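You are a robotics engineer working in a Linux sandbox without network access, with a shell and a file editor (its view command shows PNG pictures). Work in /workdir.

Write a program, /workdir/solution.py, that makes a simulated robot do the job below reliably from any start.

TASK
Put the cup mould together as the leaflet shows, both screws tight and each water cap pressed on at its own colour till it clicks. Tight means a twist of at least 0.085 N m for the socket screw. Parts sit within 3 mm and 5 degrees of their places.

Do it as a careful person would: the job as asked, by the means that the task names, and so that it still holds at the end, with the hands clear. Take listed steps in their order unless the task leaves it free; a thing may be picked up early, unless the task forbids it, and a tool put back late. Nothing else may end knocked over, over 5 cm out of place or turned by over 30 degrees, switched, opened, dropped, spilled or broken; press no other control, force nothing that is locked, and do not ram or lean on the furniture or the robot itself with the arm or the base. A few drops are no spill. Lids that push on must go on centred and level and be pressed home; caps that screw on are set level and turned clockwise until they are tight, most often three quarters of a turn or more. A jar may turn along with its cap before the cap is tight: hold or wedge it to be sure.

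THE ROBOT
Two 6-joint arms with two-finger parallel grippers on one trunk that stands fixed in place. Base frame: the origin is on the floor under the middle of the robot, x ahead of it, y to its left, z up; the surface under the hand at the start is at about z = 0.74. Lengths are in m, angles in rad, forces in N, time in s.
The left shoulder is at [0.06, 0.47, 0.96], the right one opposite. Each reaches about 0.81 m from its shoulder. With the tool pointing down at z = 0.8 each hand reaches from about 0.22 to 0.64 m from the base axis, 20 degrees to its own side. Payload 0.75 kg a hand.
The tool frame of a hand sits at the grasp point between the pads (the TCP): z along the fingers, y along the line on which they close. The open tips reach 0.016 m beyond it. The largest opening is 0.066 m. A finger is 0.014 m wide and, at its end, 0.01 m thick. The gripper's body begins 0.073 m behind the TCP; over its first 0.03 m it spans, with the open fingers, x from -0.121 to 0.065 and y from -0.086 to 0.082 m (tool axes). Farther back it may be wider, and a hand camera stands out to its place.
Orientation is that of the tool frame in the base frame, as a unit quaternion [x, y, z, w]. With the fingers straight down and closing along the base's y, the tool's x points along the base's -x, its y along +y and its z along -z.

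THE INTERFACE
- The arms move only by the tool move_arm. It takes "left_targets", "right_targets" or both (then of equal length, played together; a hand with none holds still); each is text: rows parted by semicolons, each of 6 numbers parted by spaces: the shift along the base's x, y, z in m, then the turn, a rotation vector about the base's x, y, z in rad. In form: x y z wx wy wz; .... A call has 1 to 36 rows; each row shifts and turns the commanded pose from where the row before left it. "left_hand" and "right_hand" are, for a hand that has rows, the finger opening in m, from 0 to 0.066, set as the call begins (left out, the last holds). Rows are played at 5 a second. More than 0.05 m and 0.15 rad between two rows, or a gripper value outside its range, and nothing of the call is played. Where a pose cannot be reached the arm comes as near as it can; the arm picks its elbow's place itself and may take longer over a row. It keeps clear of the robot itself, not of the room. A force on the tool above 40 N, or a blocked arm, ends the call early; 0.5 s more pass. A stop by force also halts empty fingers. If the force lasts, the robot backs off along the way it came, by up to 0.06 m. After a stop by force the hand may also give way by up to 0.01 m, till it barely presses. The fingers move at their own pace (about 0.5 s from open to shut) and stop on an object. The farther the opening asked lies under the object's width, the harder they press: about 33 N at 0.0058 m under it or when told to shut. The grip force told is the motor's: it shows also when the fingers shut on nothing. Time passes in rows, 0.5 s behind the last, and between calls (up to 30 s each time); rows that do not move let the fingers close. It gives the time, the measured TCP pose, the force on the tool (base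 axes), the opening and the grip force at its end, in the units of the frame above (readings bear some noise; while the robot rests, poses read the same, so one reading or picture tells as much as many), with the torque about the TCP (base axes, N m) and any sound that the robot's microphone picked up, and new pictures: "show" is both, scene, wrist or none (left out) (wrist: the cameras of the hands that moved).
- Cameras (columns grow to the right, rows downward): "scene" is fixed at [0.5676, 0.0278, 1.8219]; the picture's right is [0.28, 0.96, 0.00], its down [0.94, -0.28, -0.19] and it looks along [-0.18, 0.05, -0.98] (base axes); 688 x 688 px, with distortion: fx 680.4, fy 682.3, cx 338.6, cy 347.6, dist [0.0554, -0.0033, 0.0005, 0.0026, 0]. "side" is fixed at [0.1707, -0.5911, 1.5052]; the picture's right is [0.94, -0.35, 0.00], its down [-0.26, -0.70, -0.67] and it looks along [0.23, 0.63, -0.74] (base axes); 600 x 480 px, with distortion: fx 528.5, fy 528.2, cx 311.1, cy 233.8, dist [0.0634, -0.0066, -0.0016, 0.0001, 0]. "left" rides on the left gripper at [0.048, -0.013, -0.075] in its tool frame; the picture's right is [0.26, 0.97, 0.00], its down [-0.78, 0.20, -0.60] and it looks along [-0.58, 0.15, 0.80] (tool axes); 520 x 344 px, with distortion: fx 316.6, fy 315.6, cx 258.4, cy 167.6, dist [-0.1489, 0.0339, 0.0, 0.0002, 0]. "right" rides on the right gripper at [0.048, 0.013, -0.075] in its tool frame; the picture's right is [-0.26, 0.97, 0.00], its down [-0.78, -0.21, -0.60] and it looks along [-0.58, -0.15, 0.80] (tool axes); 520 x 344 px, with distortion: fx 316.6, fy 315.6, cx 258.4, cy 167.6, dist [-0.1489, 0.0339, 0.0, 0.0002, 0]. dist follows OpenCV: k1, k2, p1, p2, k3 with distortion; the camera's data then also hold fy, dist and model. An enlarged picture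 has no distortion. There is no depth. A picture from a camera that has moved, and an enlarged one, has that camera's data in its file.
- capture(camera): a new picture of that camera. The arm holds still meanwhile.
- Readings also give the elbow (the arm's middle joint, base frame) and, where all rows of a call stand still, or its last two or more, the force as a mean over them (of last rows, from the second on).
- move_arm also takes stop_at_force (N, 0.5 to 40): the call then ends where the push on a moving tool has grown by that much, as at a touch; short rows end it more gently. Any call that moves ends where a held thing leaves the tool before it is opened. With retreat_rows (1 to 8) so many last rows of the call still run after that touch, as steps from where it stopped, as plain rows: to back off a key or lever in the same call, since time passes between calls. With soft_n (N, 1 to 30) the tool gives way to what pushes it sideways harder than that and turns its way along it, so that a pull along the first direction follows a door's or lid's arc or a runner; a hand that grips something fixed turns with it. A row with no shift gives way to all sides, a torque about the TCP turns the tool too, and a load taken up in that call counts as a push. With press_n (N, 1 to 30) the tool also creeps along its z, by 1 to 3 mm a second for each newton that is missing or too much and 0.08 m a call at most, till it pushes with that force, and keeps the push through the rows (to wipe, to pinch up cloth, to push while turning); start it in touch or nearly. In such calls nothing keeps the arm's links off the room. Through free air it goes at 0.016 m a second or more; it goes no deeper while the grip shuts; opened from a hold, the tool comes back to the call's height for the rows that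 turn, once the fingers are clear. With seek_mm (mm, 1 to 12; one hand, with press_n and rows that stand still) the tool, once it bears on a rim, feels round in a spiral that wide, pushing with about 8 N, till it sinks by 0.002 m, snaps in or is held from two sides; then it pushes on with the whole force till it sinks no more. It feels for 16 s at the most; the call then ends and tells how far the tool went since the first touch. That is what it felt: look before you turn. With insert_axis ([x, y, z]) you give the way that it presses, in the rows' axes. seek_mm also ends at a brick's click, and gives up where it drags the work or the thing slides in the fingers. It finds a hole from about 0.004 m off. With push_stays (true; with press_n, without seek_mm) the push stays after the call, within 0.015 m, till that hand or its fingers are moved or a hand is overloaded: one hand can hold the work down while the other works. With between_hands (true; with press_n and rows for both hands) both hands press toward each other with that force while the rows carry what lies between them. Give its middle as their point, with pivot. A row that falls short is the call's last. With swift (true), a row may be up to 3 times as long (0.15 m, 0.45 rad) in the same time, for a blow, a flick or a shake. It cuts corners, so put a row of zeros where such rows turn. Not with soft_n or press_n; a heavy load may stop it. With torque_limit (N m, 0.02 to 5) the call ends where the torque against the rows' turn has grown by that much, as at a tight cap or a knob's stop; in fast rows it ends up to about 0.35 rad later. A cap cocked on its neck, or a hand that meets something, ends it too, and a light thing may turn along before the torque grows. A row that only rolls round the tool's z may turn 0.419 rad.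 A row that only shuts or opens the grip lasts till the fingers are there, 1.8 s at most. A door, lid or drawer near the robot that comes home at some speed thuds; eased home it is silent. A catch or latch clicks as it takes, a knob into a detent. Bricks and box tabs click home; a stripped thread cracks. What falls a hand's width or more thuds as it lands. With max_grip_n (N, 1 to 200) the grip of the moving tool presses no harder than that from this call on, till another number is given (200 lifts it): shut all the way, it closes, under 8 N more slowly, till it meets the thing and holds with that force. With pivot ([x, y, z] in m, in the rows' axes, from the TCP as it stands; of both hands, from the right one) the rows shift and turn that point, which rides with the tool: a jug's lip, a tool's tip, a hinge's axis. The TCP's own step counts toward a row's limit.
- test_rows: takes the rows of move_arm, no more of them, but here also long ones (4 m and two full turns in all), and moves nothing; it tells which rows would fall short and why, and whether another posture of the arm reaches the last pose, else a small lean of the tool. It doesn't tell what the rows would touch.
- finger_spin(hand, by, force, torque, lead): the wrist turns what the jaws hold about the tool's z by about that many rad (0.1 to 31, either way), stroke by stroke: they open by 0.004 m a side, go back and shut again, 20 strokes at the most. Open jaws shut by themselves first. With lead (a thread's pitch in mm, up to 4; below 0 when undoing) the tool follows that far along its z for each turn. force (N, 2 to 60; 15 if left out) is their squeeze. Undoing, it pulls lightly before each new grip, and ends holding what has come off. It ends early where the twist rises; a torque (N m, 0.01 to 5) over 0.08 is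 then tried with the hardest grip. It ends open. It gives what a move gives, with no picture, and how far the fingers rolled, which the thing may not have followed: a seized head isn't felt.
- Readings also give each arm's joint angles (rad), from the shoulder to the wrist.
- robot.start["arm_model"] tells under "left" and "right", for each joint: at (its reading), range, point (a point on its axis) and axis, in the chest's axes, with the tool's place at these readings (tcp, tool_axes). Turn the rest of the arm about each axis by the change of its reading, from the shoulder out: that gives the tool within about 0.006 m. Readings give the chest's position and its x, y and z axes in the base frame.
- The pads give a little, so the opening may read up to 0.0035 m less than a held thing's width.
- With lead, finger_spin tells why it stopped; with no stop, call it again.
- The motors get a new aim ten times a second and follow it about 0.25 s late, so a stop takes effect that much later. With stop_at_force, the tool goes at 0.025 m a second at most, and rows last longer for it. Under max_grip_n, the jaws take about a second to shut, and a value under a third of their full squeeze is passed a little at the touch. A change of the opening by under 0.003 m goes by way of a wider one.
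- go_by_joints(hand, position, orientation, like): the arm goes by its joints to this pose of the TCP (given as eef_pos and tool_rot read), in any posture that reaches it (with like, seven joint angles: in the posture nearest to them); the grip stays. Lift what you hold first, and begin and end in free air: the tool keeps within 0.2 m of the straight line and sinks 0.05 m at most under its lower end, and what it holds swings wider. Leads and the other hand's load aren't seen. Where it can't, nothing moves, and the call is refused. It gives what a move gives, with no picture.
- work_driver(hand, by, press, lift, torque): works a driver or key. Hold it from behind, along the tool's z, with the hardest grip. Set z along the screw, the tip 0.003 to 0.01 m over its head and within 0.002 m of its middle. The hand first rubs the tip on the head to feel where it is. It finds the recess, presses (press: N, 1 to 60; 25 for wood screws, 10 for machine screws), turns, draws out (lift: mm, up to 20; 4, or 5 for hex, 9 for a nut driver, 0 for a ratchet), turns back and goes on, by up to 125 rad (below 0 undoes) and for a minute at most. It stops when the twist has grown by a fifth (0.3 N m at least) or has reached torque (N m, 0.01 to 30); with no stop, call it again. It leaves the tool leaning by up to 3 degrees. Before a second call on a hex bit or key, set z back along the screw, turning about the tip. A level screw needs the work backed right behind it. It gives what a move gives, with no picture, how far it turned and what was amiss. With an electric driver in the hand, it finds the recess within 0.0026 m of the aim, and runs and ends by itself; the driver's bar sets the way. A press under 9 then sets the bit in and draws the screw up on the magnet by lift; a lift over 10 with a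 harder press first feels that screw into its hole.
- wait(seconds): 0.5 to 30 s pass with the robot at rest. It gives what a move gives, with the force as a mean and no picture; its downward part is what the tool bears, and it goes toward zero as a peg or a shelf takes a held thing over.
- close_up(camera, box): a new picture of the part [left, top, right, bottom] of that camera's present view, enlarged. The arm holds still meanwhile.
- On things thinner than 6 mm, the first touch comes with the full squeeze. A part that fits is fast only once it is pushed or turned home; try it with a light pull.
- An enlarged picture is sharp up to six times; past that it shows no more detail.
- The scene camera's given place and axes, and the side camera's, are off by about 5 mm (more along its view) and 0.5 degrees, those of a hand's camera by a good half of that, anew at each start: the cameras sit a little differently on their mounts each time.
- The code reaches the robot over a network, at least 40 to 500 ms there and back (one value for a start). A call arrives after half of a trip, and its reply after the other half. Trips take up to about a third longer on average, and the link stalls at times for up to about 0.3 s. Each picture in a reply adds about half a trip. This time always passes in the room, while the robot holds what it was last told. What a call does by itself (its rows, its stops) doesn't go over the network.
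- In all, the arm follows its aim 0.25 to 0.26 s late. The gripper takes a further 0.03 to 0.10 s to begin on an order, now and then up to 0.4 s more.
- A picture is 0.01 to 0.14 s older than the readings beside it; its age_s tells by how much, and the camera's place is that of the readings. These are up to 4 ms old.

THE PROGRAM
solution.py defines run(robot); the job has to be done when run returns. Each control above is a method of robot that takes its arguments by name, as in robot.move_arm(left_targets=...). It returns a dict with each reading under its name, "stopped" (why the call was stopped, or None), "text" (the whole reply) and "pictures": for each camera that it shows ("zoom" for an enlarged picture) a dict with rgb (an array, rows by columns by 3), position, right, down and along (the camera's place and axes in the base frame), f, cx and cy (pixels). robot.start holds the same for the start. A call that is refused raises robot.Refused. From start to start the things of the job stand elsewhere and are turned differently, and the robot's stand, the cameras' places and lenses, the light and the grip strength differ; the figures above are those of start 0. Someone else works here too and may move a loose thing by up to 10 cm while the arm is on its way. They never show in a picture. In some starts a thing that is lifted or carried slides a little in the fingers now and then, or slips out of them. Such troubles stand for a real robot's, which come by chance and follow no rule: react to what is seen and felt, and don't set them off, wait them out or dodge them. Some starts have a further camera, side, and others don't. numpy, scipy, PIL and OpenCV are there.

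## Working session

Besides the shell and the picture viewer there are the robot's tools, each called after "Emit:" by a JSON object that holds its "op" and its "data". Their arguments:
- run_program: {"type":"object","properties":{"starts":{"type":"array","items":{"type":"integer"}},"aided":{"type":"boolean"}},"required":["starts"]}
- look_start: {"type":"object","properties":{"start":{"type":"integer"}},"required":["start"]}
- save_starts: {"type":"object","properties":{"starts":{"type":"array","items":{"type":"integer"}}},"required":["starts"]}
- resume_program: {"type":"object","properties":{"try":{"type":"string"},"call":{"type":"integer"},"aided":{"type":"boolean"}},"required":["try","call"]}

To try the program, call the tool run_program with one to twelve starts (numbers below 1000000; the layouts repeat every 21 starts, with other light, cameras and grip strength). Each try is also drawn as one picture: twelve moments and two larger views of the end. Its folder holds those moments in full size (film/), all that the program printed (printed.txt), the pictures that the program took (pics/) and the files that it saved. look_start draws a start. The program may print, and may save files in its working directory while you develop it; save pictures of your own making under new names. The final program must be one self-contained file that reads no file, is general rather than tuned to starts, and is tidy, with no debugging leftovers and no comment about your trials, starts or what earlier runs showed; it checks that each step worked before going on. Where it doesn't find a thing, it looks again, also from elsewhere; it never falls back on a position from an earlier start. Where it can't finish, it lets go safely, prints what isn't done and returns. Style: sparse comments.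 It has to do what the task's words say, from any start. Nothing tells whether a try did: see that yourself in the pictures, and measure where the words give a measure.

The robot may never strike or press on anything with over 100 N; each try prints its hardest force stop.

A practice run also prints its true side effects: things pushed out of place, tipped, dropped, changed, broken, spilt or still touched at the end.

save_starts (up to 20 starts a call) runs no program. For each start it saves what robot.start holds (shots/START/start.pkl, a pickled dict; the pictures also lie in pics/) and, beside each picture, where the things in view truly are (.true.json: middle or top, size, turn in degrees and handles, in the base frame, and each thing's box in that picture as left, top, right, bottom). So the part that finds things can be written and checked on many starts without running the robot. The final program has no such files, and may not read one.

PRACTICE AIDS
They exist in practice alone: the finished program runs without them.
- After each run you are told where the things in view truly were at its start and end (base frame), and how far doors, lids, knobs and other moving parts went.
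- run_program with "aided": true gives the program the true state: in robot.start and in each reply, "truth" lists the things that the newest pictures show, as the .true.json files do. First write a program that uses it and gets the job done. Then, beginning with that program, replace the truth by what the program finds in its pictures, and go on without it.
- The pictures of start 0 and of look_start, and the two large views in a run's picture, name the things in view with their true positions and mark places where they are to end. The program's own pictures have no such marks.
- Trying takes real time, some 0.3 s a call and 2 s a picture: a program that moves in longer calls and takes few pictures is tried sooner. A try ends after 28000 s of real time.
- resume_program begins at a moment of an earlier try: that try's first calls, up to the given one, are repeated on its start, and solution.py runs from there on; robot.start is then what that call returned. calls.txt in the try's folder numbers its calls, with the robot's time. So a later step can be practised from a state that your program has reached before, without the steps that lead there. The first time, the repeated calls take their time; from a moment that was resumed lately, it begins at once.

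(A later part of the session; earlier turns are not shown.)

Emit:
{"op": "run_program", "data": {"starts": [0,6,2]}}

```text
start 0: the program ran to its end; ended at 618 s after 356 calls; force stops 0; side effects: none; picture: runs/017_start0/film.png
truly, at the start (base frame, m): blue stripper plate middle [0.368, 0.351, 0.745], turned -122.0 degrees; thick cavity plate middle [0.489, 0.409, 0.754], turned 83.0 degrees; black runner plate middle [0.637, 0.32, 0.747], turned -10.0 degrees; guide pillar middle [0.597, 0.13, 0.779], turned -90.0 degrees; copper core middle [0.644, -0.021, 0.767], turned -69.0 degrees; brass stripper ring middle [0.417, -0.334, 0.745], turned -136.0 degrees; steel cavity insert middle [0.394, -0.19, 0.76], turned -135.0 degrees; guide pillar middle [0.597, 0.085, 0.779], turned -90.0 degrees; copper core middle [0.505, -0.291, 0.767], turned -154.0 degrees; brass stripper ring middle [0.35, -0.086, 0.745], turned -11.0 degrees; steel cavity insert middle [0.285, 0.012, 0.76], turned -11.0 degrees; sprue bush middle [0.436, 0.209, 0.753], turned 20.0 degrees; wide locating ring middle [0.363, 0.005, 0.746], turned 148.0 degrees; socket screw middle [0.578, 0.049, 0.752], turned -61.0 degrees; socket screw middle [0.55, 0.013, 0.752], turned -140.0 degrees; blue water cap middle [0.295, 0.174, 0.753], turned 72.0 degrees
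truly, at the end (base frame, m): blue stripper plate middle [0.368, 0.351, 0.745], turned -122.0 degrees; thick cavity plate middle [0.489, 0.409, 0.754], turned 83.0 degrees; black runner plate middle [0.637, 0.32, 0.747], turned -10.0 degrees; guide pillar middle [0.597, 0.13, 0.779], turned -90.0 degrees; copper core middle [0.644, -0.021, 0.767], turned -69.0 degrees; brass stripper ring middle [0.417, -0.334, 0.745], turned -136.0 degrees; steel cavity insert middle [0.394, -0.19, 0.76], turned -135.0 degrees; guide pillar middle [0.597, 0.085, 0.779], turned -90.0 degrees; copper core middle [0.505, -0.291, 0.767], turned -154.0 degrees; brass stripper ring middle [0.35, -0.086, 0.745], turned -11.0 degrees; steel cavity insert middle [0.285, 0.012, 0.76], turned -11.0 degrees; sprue bush middle [0.436, 0.209, 0.753], turned 20.0 degrees; wide locating ring middle [0.363, 0.005, 0.746], turned 148.0 degrees; socket screw middle [0.578, 0.049, 0.752], turned -61.0 degrees; socket screw middle [0.55, 0.013, 0.752], turned -140.0 degrees; blue water cap middle [0.295, 0.174, 0.753], turned 72.0 degrees
[32 p18 99s 150r] NOTE nipple 0.5369207880980118 right [ 0.4319 -0.076   0.74  ] 1.0471975511965976

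start 6: the program ran to its end; ended at 632 s after 366 calls; force stops 0; side effects: none; picture: runs/017_start6/film.png
truly, at the start (base frame, m): blue stripper plate middle [0.363, 0.371, 0.745], turned -130.0 degrees; thick cavity plate middle [0.485, 0.408, 0.754], turned -86.0 degrees; black runner plate middle [0.595, 0.367, 0.747], turned 83.0 degrees; guide pillar middle [0.597, 0.18, 0.779], turned -90.0 degrees; copper core middle [0.42, -0.338, 0.767], turned -47.0 degrees; brass stripper ring middle [0.549, -0.007, 0.745], turned -61.0 degrees; steel cavity insert middle [0.301, -0.065, 0.76], turned -18.0 degrees; guide pillar middle [0.597, 0.135, 0.779], turned -90.0 degrees; copper core middle [0.502, -0.098, 0.767], turned 172.0 degrees; brass stripper ring middle [0.479, -0.198, 0.745], turned 115.0 degrees; steel cavity insert middle [0.369, 0.176, 0.76], turned -25.0 degrees; sprue bush middle [0.4, 0.309, 0.753], turned 27.0 degrees; wide locating ring middle [0.4, -0.101, 0.746], turned -160.0 degrees; socket screw middle [0.55, 0.106, 0.752], turned 33.0 degrees; socket screw middle [0.641, 0.064, 0.752], turned 163.0 degrees; blue water cap middle [0.482, 0.238, 0.753], turned 68.0 degrees
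truly, at the end (base frame, m): blue stripper plate middle [0.363, 0.371, 0.745], turned -130.0 degrees; thick cavity plate middle [0.485, 0.408, 0.754], turned -86.0 degrees; black runner plate middle [0.595, 0.367, 0.747], turned 83.0 degrees; guide pillar middle [0.597, 0.18, 0.779], turned -90.0 degrees; copper core middle [0.42, -0.338, 0.767], turned -47.0 degrees; brass stripper ring middle [0.549, -0.007, 0.745], turned -61.0 degrees; steel cavity insert middle [0.301, -0.065, 0.76], turned -18.0 degrees; guide pillar middle [0.597, 0.135, 0.779], turned -90.0 degrees; copper core middle [0.502, -0.098, 0.767], turned 172.0 degrees; brass stripper ring middle [0.479, -0.198, 0.745], turned 115.0 degrees; steel cavity insert middle [0.369, 0.176, 0.76], turned -25.0 degrees; sprue bush middle [0.4, 0.309, 0.753], turned 27.0 degrees; wide locating ring middle [0.4, -0.101, 0.746], turned -160.0 degrees; socket screw middle [0.55, 0.106, 0.752], turned 33.0 degrees; socket screw middle [0.641, 0.064, 0.752], turned 163.0 degrees; blue water cap middle [0.482, 0.238, 0.753], turned 68.0 degrees
[34 p21 100s 150r] NOTE nipple 0.5626184826083045 left [0.4319 0.1934 0.74  ] 5.759586531581287

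start 2: the program ran to its end; ended at 633 s after 357 calls; force stops 0; side effects: none; picture: runs/017_start2/film.png
truly, at the start (base frame, m): blue stripper plate middle [0.28, 0.188, 0.745], turned -126.0 degrees; thick cavity plate middle [0.395, 0.244, 0.754], turned -90.0 degrees; black runner plate middle [0.523, 0.18, 0.747], turned 91.0 degrees; guide pillar middle [0.547, 0.03, 0.779], turned -90.0 degrees; copper core middle [0.568, -0.422, 0.767], turned -38.0 degrees; brass stripper ring middle [0.305, -0.435, 0.745], turned 146.0 degrees; steel cavity insert middle [0.299, -0.175, 0.76], turned 26.0 degrees; guide pillar middle [0.547, -0.015, 0.779], turned -90.0 degrees; copper core middle [0.486, -0.08, 0.767], turned -149.0 degrees; brass stripper ring middle [0.611, -0.106, 0.745], turned 89.0 degrees; steel cavity insert middle [0.291, -0.35, 0.76], turned 79.0 degrees; sprue bush middle [0.378, -0.296, 0.753], turned -166.0 degrees; wide locating ring middle [0.476, -0.477, 0.746], turned -97.0 degrees; socket screw middle [0.441, -0.24, 0.752], turned -78.0 degrees; socket screw middle [0.499, -0.283, 0.752], turned -34.0 degrees; blue water cap middle [0.276, 0.046, 0.753], turned 91.0 degrees
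truly, at the end (base frame, m): blue stripper plate middle [0.28, 0.188, 0.745], turned -126.0 degrees; thick cavity plate middle [0.395, 0.244, 0.754], turned -90.0 degrees; black runner plate middle [0.523, 0.18, 0.747], turned 91.0 degrees; guide pillar middle [0.547, 0.03, 0.779], turned -90.0 degrees; copper core middle [0.568, -0.422, 0.767], turned -38.0 degrees; brass stripper ring middle [0.305, -0.435, 0.745], turned 146.0 degrees; steel cavity insert middle [0.299, -0.175, 0.76], turned 26.0 degrees; guide pillar middle [0.547, -0.015, 0.779], turned -90.0 degrees; copper core middle [0.486, -0.08, 0.767], turned -149.0 degrees; brass stripper ring middle [0.611, -0.106, 0.745], turned 89.0 degrees; steel cavity insert middle [0.291, -0.35, 0.76], turned 79.0 degrees; sprue bush middle [0.378, -0.296, 0.753], turned -166.0 degrees; wide locating ring middle [0.476, -0.477, 0.746], turned -97.0 degrees; socket screw middle [0.441, -0.24, 0.752], turned -78.0 degrees; socket screw middle [0.499, -0.283, 0.752], turned -34.0 degrees; blue water cap middle [0.276, 0.046, 0.753], turned 91.0 degrees
[32 p18 101s 149r] NOTE nipple 0.5341168447736291 left [0.3813 0.0467 0.74  ] 5.585053606381854
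```

```bash
cd /workdir; for s in 0 6 2; do echo == $s; dev/L 017_start$s | grep "roll\|spin\|TEXT\|refused" | cut -c1-330 | sed 's/^\[[^]]*\]//; s/{.torque_limit.: /L/' ; done
```

```text
== 0
 roll tip 0.0145 at [ 1.9 -0.1 5.8] {} ran [ 2. 0. -2. -3. -1. 380.] [0.12, 0.15, 0.14] [-1.8, -2.1, -0.5] 0.0087 33.1 lag 16.0
 roll open {} ran [ -2. 2. 1. 4. 0. 389.] [-0.05, 0.07, 0.0] [1.7, 1.6, 1.0] 0.0216 0.1 lag 6.7
 roll tip 0.0145 at [ 0.7 -0.5 4.7] {} ran [ 1. 0. 2. -4. -3. 379.] [-0.13, 0.09, 0.2] [2.8, 2.8, 0.3] 0.0088 33.2 lag 19.0
 TEXT stopped in row 3 (right hand): the torque grew by the amount asked; the commanded pose is now the measured one
 roll tip 0.0145 at [ 0.7 -0.1 4.6] L0.04} e commanded pose is now the measured one [ 0. 0. 0. 0. 0. 32.] [0.08, -0.25, -0.26] [-3.8, -2.5, 0.2] 0.0085 32.9 lag -0.0
 TEXT stopped in row 3 (right hand): the torque grew by the amount asked; the commanded pose is now the measured one
 roll tip 0.0145 at [-1. 0. 2.2] L0.06} e commanded pose is now the measured one [ 1. 0. -2. -2. 2. 42.] [0.16, -0.25, -0.23] [-4.1, -3.0, -0.7] 0.0085 33.5 lag -0.0
 TEXT stopped in row 3 (right hand): the torque grew by the amount asked; the commanded pose is now the measured one
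 roll tip 0.0145 at [-0.8 -0.5 3.3] L0.08} e commanded pose is now the measured one [ 0. 0. 0. 0. 0. 42.] [-0.29, -0.01, -0.24] [2.5, 2.4, -0.2] 0.0088 33.0 lag 0.0
 TEXT stopped in row 3 (right hand): the torque grew by the amount asked; the commanded pose is now the measured one
 roll tip 0.0145 at [0.3 0.1 4.6] L0.1} e commanded pose is now the measured one [ 0. 0. 0. 3. 0. 50.] [-0.27, 0.01, -0.21] [1.4, 3.2, -1.6] 0.0089 33.0 lag -0.0
 TEXT stopped in row 3 (right hand): the torque grew by the amount asked; the commanded pose is now the measured one
 roll tip 0.0145 at [0.2 0.1 5.9] L0.12} e commanded pose is now the measured one [ 0. 0. 0. -1. 0. 63.] [0.17, -0.21, -0.22] [-3.9, -3.6, -0.1] 0.0086 33.1 lag 0.0
 TEXT stopped in row 3 (right hand): the torque grew by the amount asked; the commanded pose is now the measured one
 roll tip 0.0145 at [1.6 0.6 5.9] L0.15} e commanded pose is now the measured one [ 0. 0. 0. 0. 0. 65.] [0.29, -0.27, -0.1] [-3.8, -3.7, -0.1] 0.0087 33.7 lag 0.0
 TEXT stopped in row 3 (right hand): the torque grew by the amount asked; the commanded pose is now the measured one
 roll tip 0.0145 at [ 0.9 -0.1 4.6] L0.19} e commanded pose is now the measured one [ 0. 0. 0. -2. 0. 75.] [0.21, -0.32, -0.12] [-4.0, -3.1, -0.3] 0.0091 32.8 lag 0.0
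 roll tip 0.0145 at [1.3 0.5 4.3] {'max_grip_n': 12} ran [ 0. 0. 2. -3. -4. 394.] [-0.09, 0.21, 0.05] [6.1, 5.1, 0.1] 0.0089 13.4 lag 8.0
 roll tip 0.0145 at [ 0.9 -0.3 4.6] {'max_grip_n': 200} ran [ 0. 0. 0. 0. 0. 375.] [-0.16, 0.06, 0.15] [2.3, 1.5, 0.3] 0.0087 33.2 lag 22.0
 TEXT fingers rolled: 0.0 | strokes: 2 | stopped: the twist at the wrist rose to the torque asked for
 spin {'torque': 0.1, 'lead': 0.01} the twist at the wrist rose to the torque asked for {'stopped': 'the twist at the wrist rose to the torque asked for', 't': 315.8, 'fingers rolled': 0.0, 'strokes': 2}
 TEXT fingers rolled: 0.0 | strokes: 2 | stopped: the twist at the wrist rose to the torque asked for
 spin {'torque': 0.2, 'lead': 0.01} the twist at the wrist rose to the torque asked for {'stopped': 'the twist at the wrist rose to the torque asked for', 't': 332.7, 'fingers rolled': 0.0, 'strokes': 2}
 TEXT fingers rolled: 0.279 | strokes: 2 | stopped: it turns too hard, or the strokes slip, at about 0.31 N m
 spin {'lead': 0.01} it turns too hard, or the strokes slip, at about 0.31 N m {'stopped': 'it turns too hard, or the strokes slip, at about 0.31 N m', 't': 351.0, 'fingers rolled': 0.279, 'strokes': 2}
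 roll tip 0.0222 at [ 2.7 -0. 12.1] {} ran [ 0. 0. 0. -5. -4. 379.] [-0.08, -0.06, 0.19] [1.9, 1.9, -0.5] 0.0089 33.7 lag 16.0
 roll open {} ran [ 0. 0. -5. -4. 2. 404.] [-0.02, 0.12, -0.02] [-1.0, -0.6, 0.8] 0.0217 0.1 lag 0.3
 roll tip 0.0222 at [ 1.9 0. 13. ] {} ran [ 0. -2. 0. -2. 0. 374.] [-0.04, -0.03, 0.17] [3.1, 3.7, 0.7] 0.0088 32.6 lag 23.0
 TEXT stopped in row 3 (right hand): the torque grew by the amount asked; the commanded pose is now the measured one
 roll tip 0.0222 at [ 0.1 -0.1 12.9] L0.04} e commanded pose is now the measured one [ 0. 0. 0. -2. 2. 33.] [0.13, -0.19, -0.25] [-4.6, -3.9, 0.0] 0.0087 33.2 lag 0.0
 TEXT stopped in row 3 (right hand): the torque grew by the amount asked; the commanded pose is now the measured one
 roll tip 0.0222 at [ 1. 0.4 12.1] L0.06} e commanded pose is now the measured one [-1. 0. -1. 4. 0. 34.] [-0.19, 0.05, -0.25] [1.1, 0.7, 1.0] 0.0091 33.4 lag -0.0
 TEXT stopped in row 3 (right hand): the torque grew by the amount asked; the commanded pose is now the measured one
 roll tip 0.0222 at [ 2. 0.2 12.9] L0.08} e commanded pose is now the measured one [ 2. 0. 0. -2. 2. 45.] [0.16, -0.15, -0.24] [-4.9, -4.0, -0.4] 0.0088 32.9 lag -0.0
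 TEXT stopped in row 3 (right hand): the torque grew by the amount asked; the commanded pose is now the measured one
 roll tip 0.0222 at [ 0.1 0.4 11.8] L0.1} e commanded pose is now the measured one [ 0. 0. 0. 0. 2. 52.] [-0.15, 0.02, -0.2] [1.7, 2.1, 0.0] 0.0089 33.0 lag 0.0
 TEXT stopped in row 3 (right hand): the torque grew by the amount asked; the commanded pose is now the measured one
 roll tip 0.0222 at [ 0.6 -0.6 12.1] L0.12} e commanded pose is now the measured one [-2. 0. 0. 3. 0. 51.] [-0.17, 0.02, -0.23] [1.1, 2.5, 0.7] 0.0089 33.0 lag 0.0
 TEXT stopped in row 3 (right hand): the torque grew by the amount asked; the commanded pose is now the measured one
 roll tip 0.0222 at [ 0.9 0. 12.1] L0.15} e commanded pose is now the measured one [-1. 0. 0. 4. -1. 52.] [-0.17, -0.01, -0.23] [1.1, 1.8, 0.5] 0.0088 32.9 lag -0.0
 TEXT stopped in row 4 (right hand): the torque grew by the amount asked; the commanded pose is now the measured one
 roll tip 0.0222 at [ 1. 0. 12.] L0.19} e commanded pose is now the measured one [ 2. -2. 0. -1. 0. 94.] [0.14, -0.17, -0.2] [-4.1, -3.4, 0.2] 0.0091 33.1 lag -0.0
 roll tip 0.0222 at [ 0.7 -0.3 13.4] {'max_grip_n': 12} ran [ 1. 0. 2. -4. -2. 386.] [-0.16, 0.13, 0.09] [2.6, 3.8, 0.4] 0.0087 19.1 lag 12.0
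 roll tip 0.0222 at [ 1.3 -0.3 11.8] {'max_grip_n': 200} ran [ 0. -2. 0. -2. -4. 379.] [-0.1, 0.01, 0.19] [1.8, 2.2, -0.2] 0.0086 33.0 lag 17.0
 TEXT fingers rolled: 0.0 | strokes: 2 | stopped: the twist at the wrist rose to the torque asked for
 spin {'torque': 0.1, 'lead': 0.01} the twist at the wrist rose to the torque asked for {'stopped': 'the twist at the wrist rose to the torque asked for', 't': 569.2, 'fingers rolled': 0.0, 'strokes': 2}
 TEXT fingers rolled: 0.07 | strokes: 2 | stopped: the twist at the wrist rose to the torque asked for
 spin {'torque': 0.2, 'lead': 0.01} the twist at the wrist rose to the torque asked for {'stopped': 'the twist at the wrist rose to the torque asked for', 't': 587.2, 'fingers rolled': 0.07, 'strokes': 2}
 TEXT fingers rolled: 0.175 | strokes: 2 | stopped: it turns too hard, or the strokes slip, at about 0.33 N m
 spin {'lead': 0.01} it turns too hard, or the strokes slip, at about 0.33 N m {'stopped': 'it turns too hard, or the strokes slip, at about 0.33 N m', 't': 605.2, 'fingers rolled': 0.175, 'strokes': 2}
== 6
 roll tip 0.0145 at [ 0.2 -0.2 5.2] {} ran [ 0. 0. 0. 0. -2. 377.] [0.04, -0.03, 0.15] [1.4, -1.5, 0.4] 0.0087 21.4 lag 27.0
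 roll open {} ran [ 0. 0. -2. -1. 2. 408.] [0.02, -0.05, 0.0] [-1.7, 2.3, 1.8] 0.0218 0.0 lag -5.3
 roll tip 0.0145 at [ 1.2 -0.7 5.3] {} ran [ 2. 0. 0. -2. 7. 389.] [-0.05, -0.21, 0.06] [-3.5, 2.4, 0.7] 0.009 21.0 lag 8.0
 TEXT stopped in row 3 (left hand): the torque grew by the amount asked; the commanded pose is now the measured one
 roll tip 0.0145 at [1.9 0.2 4.8] L0.04} e commanded pose is now the measured one [ 2. 0. 0. -4. 0. 66.] [-0.09, 0.03, -0.25] [0.7, 0.2, -0.4] 0.009 21.3 lag -0.0
 TEXT stopped in row 3 (left hand): the torque grew by the amount asked; the commanded pose is now the measured one
 roll tip 0.0145 at [ 1.7 -0.1 5.7] L0.06} e commanded pose is now the measured one [ 0. 0. 2. -2. 0. 94.] [0.09, -0.24, -0.2] [-0.4, -0.9, 0.6] 0.0088 20.8 lag -0.0
 TEXT stopped in row 3 (left hand): the torque grew by the amount asked; the commanded pose is now the measured one
 roll tip 0.0145 at [ 1.6 -0.3 4.8] L0.08} e commanded pose is now the measured one [ 0. 0. 0. -2. 0. 103.] [0.26, -0.24, -0.09] [-0.3, 0.5, -0.3] 0.0084 21.1 lag -0.0
 TEXT stopped in row 3 (left hand): the torque grew by the amount asked; the commanded pose is now the measured one
 roll tip 0.0145 at [0.6 0.5 4.8] L0.1} e commanded pose is now the measured one [ 2. 0. 0. -4. 0. 89.] [0.01, -0.02, -0.11] [0.0, -1.2, -0.4] 0.0089 21.2 lag -0.0
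 TEXT stopped in row 4 (left hand): the torque grew by the amount asked; the commanded pose is now the measured one
 roll tip 0.0145 at [ 1.8 -0.4 5. ] L0.12} e commanded pose is now the measured one [ 0. 0. 0. -2. 0. 126.] [0.07, -0.05, -0.1] [0.0, -0.4, -0.5] 0.009 21.3 lag -0.0
 roll tip 0.0145 at [-0.7 0.4 3.9] L0.15} ran [ 3. 0. 0. -5. 0. 385.] [0.17, -0.22, 0.1] [-1.6, 0.7, -0.9] 0.0088 20.8 lag 13.0
 TEXT stopped in row 4 (left hand): the torque grew by the amount asked; the commanded pose is now the measured one
 roll tip 0.0145 at [ 0.2 -0.3 4.3] L0.19} e commanded pose is now the measured one [ 0. 0. 0. -1. 0. 131.] [-0.01, -0.05, -0.15] [-0.5, 0.4, 0.2] 0.0088 21.1 lag -0.0
 roll tip 0.0145 at [-0. -0.9 4.1] {'max_grip_n': 12} ran [ 0. 0. 0. 1. -3. 382.] [-0.14, -0.01, 0.12] [-1.7, 0.5, -0.3] 0.0089 12.6 lag 12.0
 roll tip 0.0145 at [ 0.3 -0.4 5. ] {'max_grip_n': 200} ran [ 0. 0. -1. 2. 0. 377.] [-0.13, -0.11, 0.14] [-2.3, 1.2, 0.2] 0.0089 20.8 lag 16.0
 TEXT fingers rolled: 0.0 | strokes: 2 | stopped: the twist at the wrist rose to the torque asked for
 spin {'torque': 0.1, 'lead': 0.01} the twist at the wrist rose to the torque asked for {'stopped': 'the twist at the wrist rose to the torque asked for', 't': 341.0, 'fingers rolled': 0.0, 'strokes': 2}
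 TEXT fingers rolled: 0.995 | strokes: 2
 spin {'torque': 0.2, 'lead': 0.01} None {'stopped': None, 't': 356.4, 'fingers rolled': 0.995, 'strokes': 2}
 TEXT fingers rolled: 0.489 | strokes: 2 | stopped: it turns too hard, or the strokes slip, at about 0.23 N m
 spin {'lead': 0.01} it turns too hard, or the strokes slip, at about 0.23 N m {'stopped': 'it turns too hard, or the strokes slip, at about 0.23 N m', 't': 369.7, 'fingers rolled': 0.489, 'strokes': 2}
 roll tip 0.0222 at [ 2.4 0.1 13.2] {} ran [ 1. 0. 0. -6. 2. 385.] [0.0, -0.21, 0.06] [-2.5, 1.5, -3.8] 0.009 20.6 lag 11.0
 roll open {} ran [ -2. 0. -2. -4. -2. 398.] [-0.13, -0.07, 0.06] [-2.8, 3.0, 1.0] 0.0217 0.0 lag 5.6
 roll tip 0.0222 at [ 1. 0. 13.] {} ran [ 2. -2. 0. -5. -2. 385.] [0.15, 0.1, 0.06] [2.5, -3.7, 0.4] 0.0091 21.1 lag 6.0
 TEXT stopped in row 3 (left hand): the torque grew by the amount asked; the commanded pose is now the measured one
 roll tip 0.0222 at [ 1.9 0.9 13.3] L0.04} e commanded pose is now the measured one [ 2. 0. 0. -3. 2. 72.] [0.0, -0.07, -0.19] [0.4, 1.4, 1.0] 0.0088 21.4 lag -0.0
 TEXT stopped in row 3 (left hand): the torque grew by the amount asked; the commanded pose is now the measured one
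 roll tip 0.0222 at [ 1.7 0.1 12.4] L0.06} e commanded pose is now the measured one [ 0. 0. 0. -5. 1. 93.] [0.03, 0.03, -0.1] [0.4, -0.2, 1.5] 0.0088 20.6 lag 0.0
 TEXT stopped in row 3 (left hand): the torque grew by the amount asked; the commanded pose is now the measured one
 roll tip 0.0222 at [ 0.7 -0.3 12.2] L0.08} e commanded pose is now the measured one [ 0. 0. 0. -4. 0. 94.] [-0.02, -0.1, -0.12] [-0.8, 0.3, 0.2] 0.0087 21.0 lag 0.0
 TEXT stopped in row 3 (left hand): the torque grew by the amount asked; the commanded pose is now the measured one
 roll tip 0.0222 at [ 0.1 -0.1 11.8] L0.1} e commanded pose is now the measured one [ 2. 0. 0. -4. -2. 101.] [0.11, -0.18, 0.02] [-0.3, 0.2, 1.1] 0.0087 20.5 lag -0.0
 TEXT stopped in row 3 (left hand): the torque grew by the amount asked; the commanded pose is now the measured one
 roll tip 0.0222 at [ 1.2 0.3 11.5] L0.12} e commanded pose is now the measured one [ 2. 0. 2. -3. 0. 97.] [0.13, -0.24, -0.08] [-1.9, 0.6, 0.3] 0.0089 20.7 lag 0.0
 TEXT stopped in row 4 (left hand): the torque grew by the amount asked; the commanded pose is now the measured one
 roll tip 0.0222 at [ 2. 0.1 12.7] L0.15} e commanded pose is now the measured one [ 0. 0. 0. -2. -1. 113.] [0.03, -0.12, -0.18] [-1.3, 1.2, 0.0] 0.009 20.6 lag 0.0
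 TEXT stopped in row 4 (left hand): the torque grew by the amount asked; the commanded pose is now the measured one
 roll tip 0.0222 at [ 1.1 0.3 12.2] L0.19} e commanded pose is now the measured one [ 1. 0. 0. -2. 2. 140.] [0.07, -0.15, -0.13] [-0.7, 0.5, 0.4] 0.009 21.0 lag 0.0
 roll tip 0.0222 at [ 1.2 0.4 12.4] {'max_grip_n': 12} ran [ -2. -2. 0. 0. 2. 393.] [0.07, -0.03, 0.08] [-0.8, -0.4, 0.4] 0.0091 12.7 lag 5.0
 roll tip 0.0222 at [ 1.7 -0.5 12.9] {'max_grip_n': 200} ran [ 0. 0. 0. -3. 0. 377.] [0.11, -0.02, 0.06] [0.4, -0.5, 1.0] 0.009 20.7 lag 19.0
 TEXT fingers rolled: 0.0 | strokes: 2 | stopped: the twist at the wrist rose to the torque asked for
 spin {'torque': 0.1, 'lead': 0.01} the twist at the wrist rose to the torque asked for {'stopped': 'the twist at the wrist rose to the torque asked for', 't': 581.4, 'fingers rolled': 0.0, 'strokes': 2}
 TEXT fingers rolled: 0.995 | strokes: 2
 spin {'torque': 0.2, 'lead': 0.01} None {'stopped': None, 't': 596.4, 'fingers rolled': 0.995, 'strokes': 2}
 TEXT fingers rolled: 0.367 | strokes: 2 | stopped: it turns too hard, or the strokes slip, at about 0.23 N m
 spin {'lead': 0.01} it turns too hard, or the strokes slip, at about 0.23 N m {'stopped': 'it turns too hard, or the strokes slip, at about 0.23 N m', 't': 608.5, 'fingers rolled': 0.367, 'strokes': 2}
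== 2
 roll tip 0.0145 at [ 1. -0.2 4.6] {} ran [ 0. 0. -2. -1. 0. 371.] [-0.02, 0.07, 0.28] [-2.0, 1.5, 0.4] 0.0087 24.8 lag 30.0
 roll open {} ran [ 0. 1. 0. 4. 2. 389.] [-0.13, -0.01, 0.04] [-1.7, 1.4, 0.9] 0.0219 0.0 lag 10.0
 roll tip 0.0145 at [ 0.3 -0.2 4.5] {} ran [ 0. 0. 0. 0. -1. 372.] [0.2, 0.03, 0.29] [2.9, -4.9, 0.2] 0.0088 24.9 lag 28.0
 TEXT stopped in row 2 (left hand): the torque grew by the amount asked; the commanded pose is now the measured one
 roll tip 0.0145 at [1. 0.2 5.1] L0.04} e commanded pose is now the measured one [ 0. 0. 0. 0. 0. 26.] [-0.13, -0.32, -0.17] [-3.3, 4.2, 0.2] 0.0089 25.2 lag -0.0
 TEXT stopped in row 3 (left hand): the torque grew by the amount asked; the commanded pose is now the measured one
 roll tip 0.0145 at [ 0.5 -0.1 4.6] L0.06} e commanded pose is now the measured one [-2. 0. 0. 1. 2. 28.] [-0.12, -0.22, -0.19] [-2.7, 3.0, -0.3] 0.0086 24.8 lag 0.0
 TEXT stopped in row 3 (left hand): the torque grew by the amount asked; the commanded pose is now the measured one
 roll tip 0.0145 at [0.5 0.4 5.1] L0.08} e commanded pose is now the measured one [ 0. 0. 0. 0. 0. 26.] [-0.15, -0.29, -0.17] [-3.0, 4.0, 0.0] 0.0085 25.5 lag 0.0
 TEXT stopped in row 3 (left hand): the torque grew by the amount asked; the commanded pose is now the measured one
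 roll tip 0.0145 at [0.6 0.4 4.8] L0.1} e commanded pose is now the measured one [ 0. 0. 0. -2. 0. 91.] [-0.21, -0.37, -0.09] [-2.9, 4.5, 0.1] 0.0089 24.9 lag 0.0
 TEXT stopped in row 3 (left hand): the torque grew by the amount asked; the commanded pose is now the measured one
 roll tip 0.0145 at [ 0.8 -0.1 4.8] L0.12} e commanded pose is now the measured one [ 0. -2. 2. 2. -2. 31.] [-0.14, -0.18, -0.21] [-3.2, 4.4, -0.2] 0.0086 24.9 lag -0.0
 TEXT stopped in row 3 (left hand): the torque grew by the amount asked; the commanded pose is now the measured one
 roll tip 0.0145 at [ 0.2 -0. 5.1] L0.15} e commanded pose is now the measured one [ 0. 0. 2. 0. 0. 52.] [-0.15, -0.35, -0.18] [-3.7, 5.5, -0.3] 0.0087 24.7 lag -0.0
 TEXT stopped in row 9 (left hand): the torque grew by the amount asked; the commanded pose is now the measured one
 roll tip 0.0145 at [-1. -0.1 2.4] L0.19} e commanded pose is now the measured one [ 1. 0. 0. -3. 0. 352.] [-0.14, -0.13, -0.14] [-3.3, 3.1, 1.0] 0.0086 24.7 lag -0.0
 roll tip 0.0145 at [-0.3 -0.3 4.8] {'max_grip_n': 12} ran [ 1. 0. 1. 1. -2. 385.] [-0.04, 0.09, 0.17] [2.7, -2.6, 0.3] 0.0086 14.6 lag 15.0
 roll tip 0.0145 at [ 0.3 -0.2 5.6] {'max_grip_n': 200} ran [ 0. 0. 2. -2. -2. 370.] [0.11, -0.05, 0.22] [1.9, -2.8, -0.6] 0.0087 25.6 lag 30.0
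 TEXT fingers rolled: 0.0 | strokes: 2 | stopped: the twist at the wrist rose to the torque asked for
 spin {'torque': 0.1, 'lead': 0.01} the twist at the wrist rose to the torque asked for {'stopped': 'the twist at the wrist rose to the torque asked for', 't': 336.6, 'fingers rolled': 0.0, 'strokes': 2}
 TEXT fingers rolled: 0.838 | strokes: 2 | stopped: the twist at the wrist rose to the torque asked for
 spin {'torque': 0.2, 'lead': 0.01} the twist at the wrist rose to the torque asked for {'stopped': 'the twist at the wrist rose to the torque asked for', 't': 352.5, 'fingers rolled': 0.838, 'strokes': 2}
 TEXT fingers rolled: 0.157 | strokes: 2 | stopped: it turns too hard, or the strokes slip, at about 0.23 N m
 spin {'lead': 0.01} it turns too hard, or the strokes slip, at about 0.23 N m {'stopped': 'it turns too hard, or the strokes slip, at about 0.23 N m', 't': 372.0, 'fingers rolled': 0.157, 'strokes': 2}
 roll tip 0.0222 at [ 1.3 -0.3 12.6] {} ran [ 0. -2. 2. -2. -3. 370.] [0.02, -0.03, 0.25] [1.6, -3.4, 1.3] 0.0089 25.0 lag 31.0
 roll open {} ran [ 0. 0. 14. 3. -14. 391.] [0.04, -0.04, -0.04] [0.5, -0.1, 0.2] 0.0218 0.1 lag 4.6
 roll tip 0.0222 at [ 3. 0.5 12.8] {} ran [ 0. -1. 2. 0. -2. 363.] [0.2, 0.04, 0.23] [3.2, -4.7, -0.3] 0.0088 24.7 lag 39.0
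 TEXT stopped in row 2 (left hand): the torque grew by the amount asked; the commanded pose is now the measured one
 roll tip 0.0222 at [-1. -0.2 10.6] L0.04} e commanded pose is now the measured one [-1. 0. 0. 0. 0. 24.] [-0.17, -0.17, -0.19] [-3.6, 4.4, 0.9] 0.0089 24.7 lag 0.0
 TEXT stopped in row 3 (left hand): the torque grew by the amount asked; the commanded pose is now the measured one
 roll tip 0.0222 at [ 0.9 0.4 12.1] L0.06} e commanded pose is now the measured one [ 0. 0. 0. 0. 0. 26.] [-0.19, -0.11, -0.14] [-3.5, 5.5, 0.8] 0.0085 25.8 lag 0.0
 TEXT stopped in row 3 (left hand): the torque grew by the amount asked; the commanded pose is now the measured one
 roll tip 0.0222 at [ 1.2 0.4 12.4] L0.08} e commanded pose is now the measured one [ 0. 0. 0. 0. 2. 25.] [-0.22, -0.1, -0.24] [-3.5, 4.9, -0.2] 0.0087 25.5 lag 0.0
 TEXT stopped in row 3 (left hand): the torque grew by the amount asked; the commanded pose is now the measured one
 roll tip 0.0222 at [ 1.1 0.1 13. ] L0.1} e commanded pose is now the measured one [ 0. 0. 0. 0. 2. 35.] [-0.17, -0.19, -0.16] [-3.6, 4.3, -0.5] 0.0088 25.2 lag 0.0
 TEXT stopped in row 3 (left hand): the torque grew by the amount asked; the commanded pose is now the measured one
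 roll tip 0.0222 at [ 1.8 0.9 13.2] L0.12} e commanded pose is now the measured one [ 0. 0. 0. -2. 0. 54.] [-0.18, -0.22, -0.16] [-4.0, 4.5, -0.8] 0.0088 24.9 lag 0.0
 TEXT stopped in row 3 (left hand): the torque grew by the amount asked; the commanded pose is now the measured one
 roll tip 0.0222 at [ 1.6 0.7 11.6] L0.15} e commanded pose is now the measured one [ 0. 0. 0. 0. 0. 49.] [-0.21, -0.16, -0.16] [-3.6, 3.7, -0.4] 0.0087 25.1 lag 0.0
 TEXT stopped in row 11 (left hand): the torque grew by the amount asked; the commanded pose is now the measured one
 roll tip 0.0222 at [ 1.4 0.2 12.4] L0.19} e commanded pose is now the measured one [ 0. 0. 0. 2. 2. 370.] [-0.23, -0.3, 0.0] [-3.4, 4.7, 0.1] 0.0086 24.7 lag -0.0
 roll tip 0.0222 at [ 1.3 0.2 12.4] {'max_grip_n': 12} ran [ 0. 0. 0. -4. 2. 389.] [-0.17, -0.12, 0.16] [-2.7, 3.9, -0.4] 0.0085 14.4 lag 14.0
 roll tip 0.0222 at [ 1. -0.3 12.2] {'max_grip_n': 200} ran [ 0. 0. 0. -2. 1. 364.] [0.05, 0.16, 0.32] [-0.2, -0.7, -0.2] 0.0088 25.4 lag 36.0
 TEXT fingers rolled: 0.0 | strokes: 2 | stopped: the twist at the wrist rose to the torque asked for
 spin {'torque': 0.1, 'lead': 0.01} the twist at the wrist rose to the torque asked for {'stopped': 'the twist at the wrist rose to the torque asked for', 't': 582.7, 'fingers rolled': 0.0, 'strokes': 2}
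 TEXT fingers rolled: 0.681 | strokes: 2 | stopped: the twist at the wrist rose to the torque asked for
 spin {'torque': 0.2, 'lead': 0.01} the twist at the wrist rose to the torque asked for {'stopped': 'the twist at the wrist rose to the torque asked for', 't': 597.2, 'fingers rolled': 0.681, 'strokes': 2}
 TEXT fingers rolled: 0.192 | strokes: 2 | stopped: it turns too hard, or the strokes slip, at about 0.26 N m
 spin {'lead': 0.01} it turns too hard, or the strokes slip, at about 0.26 N m {'stopped': 'it turns too hard, or the strokes slip, at about 0.26 N m', 't': 610.2, 'fingers rolled': 0.192, 'strokes': 2}
```

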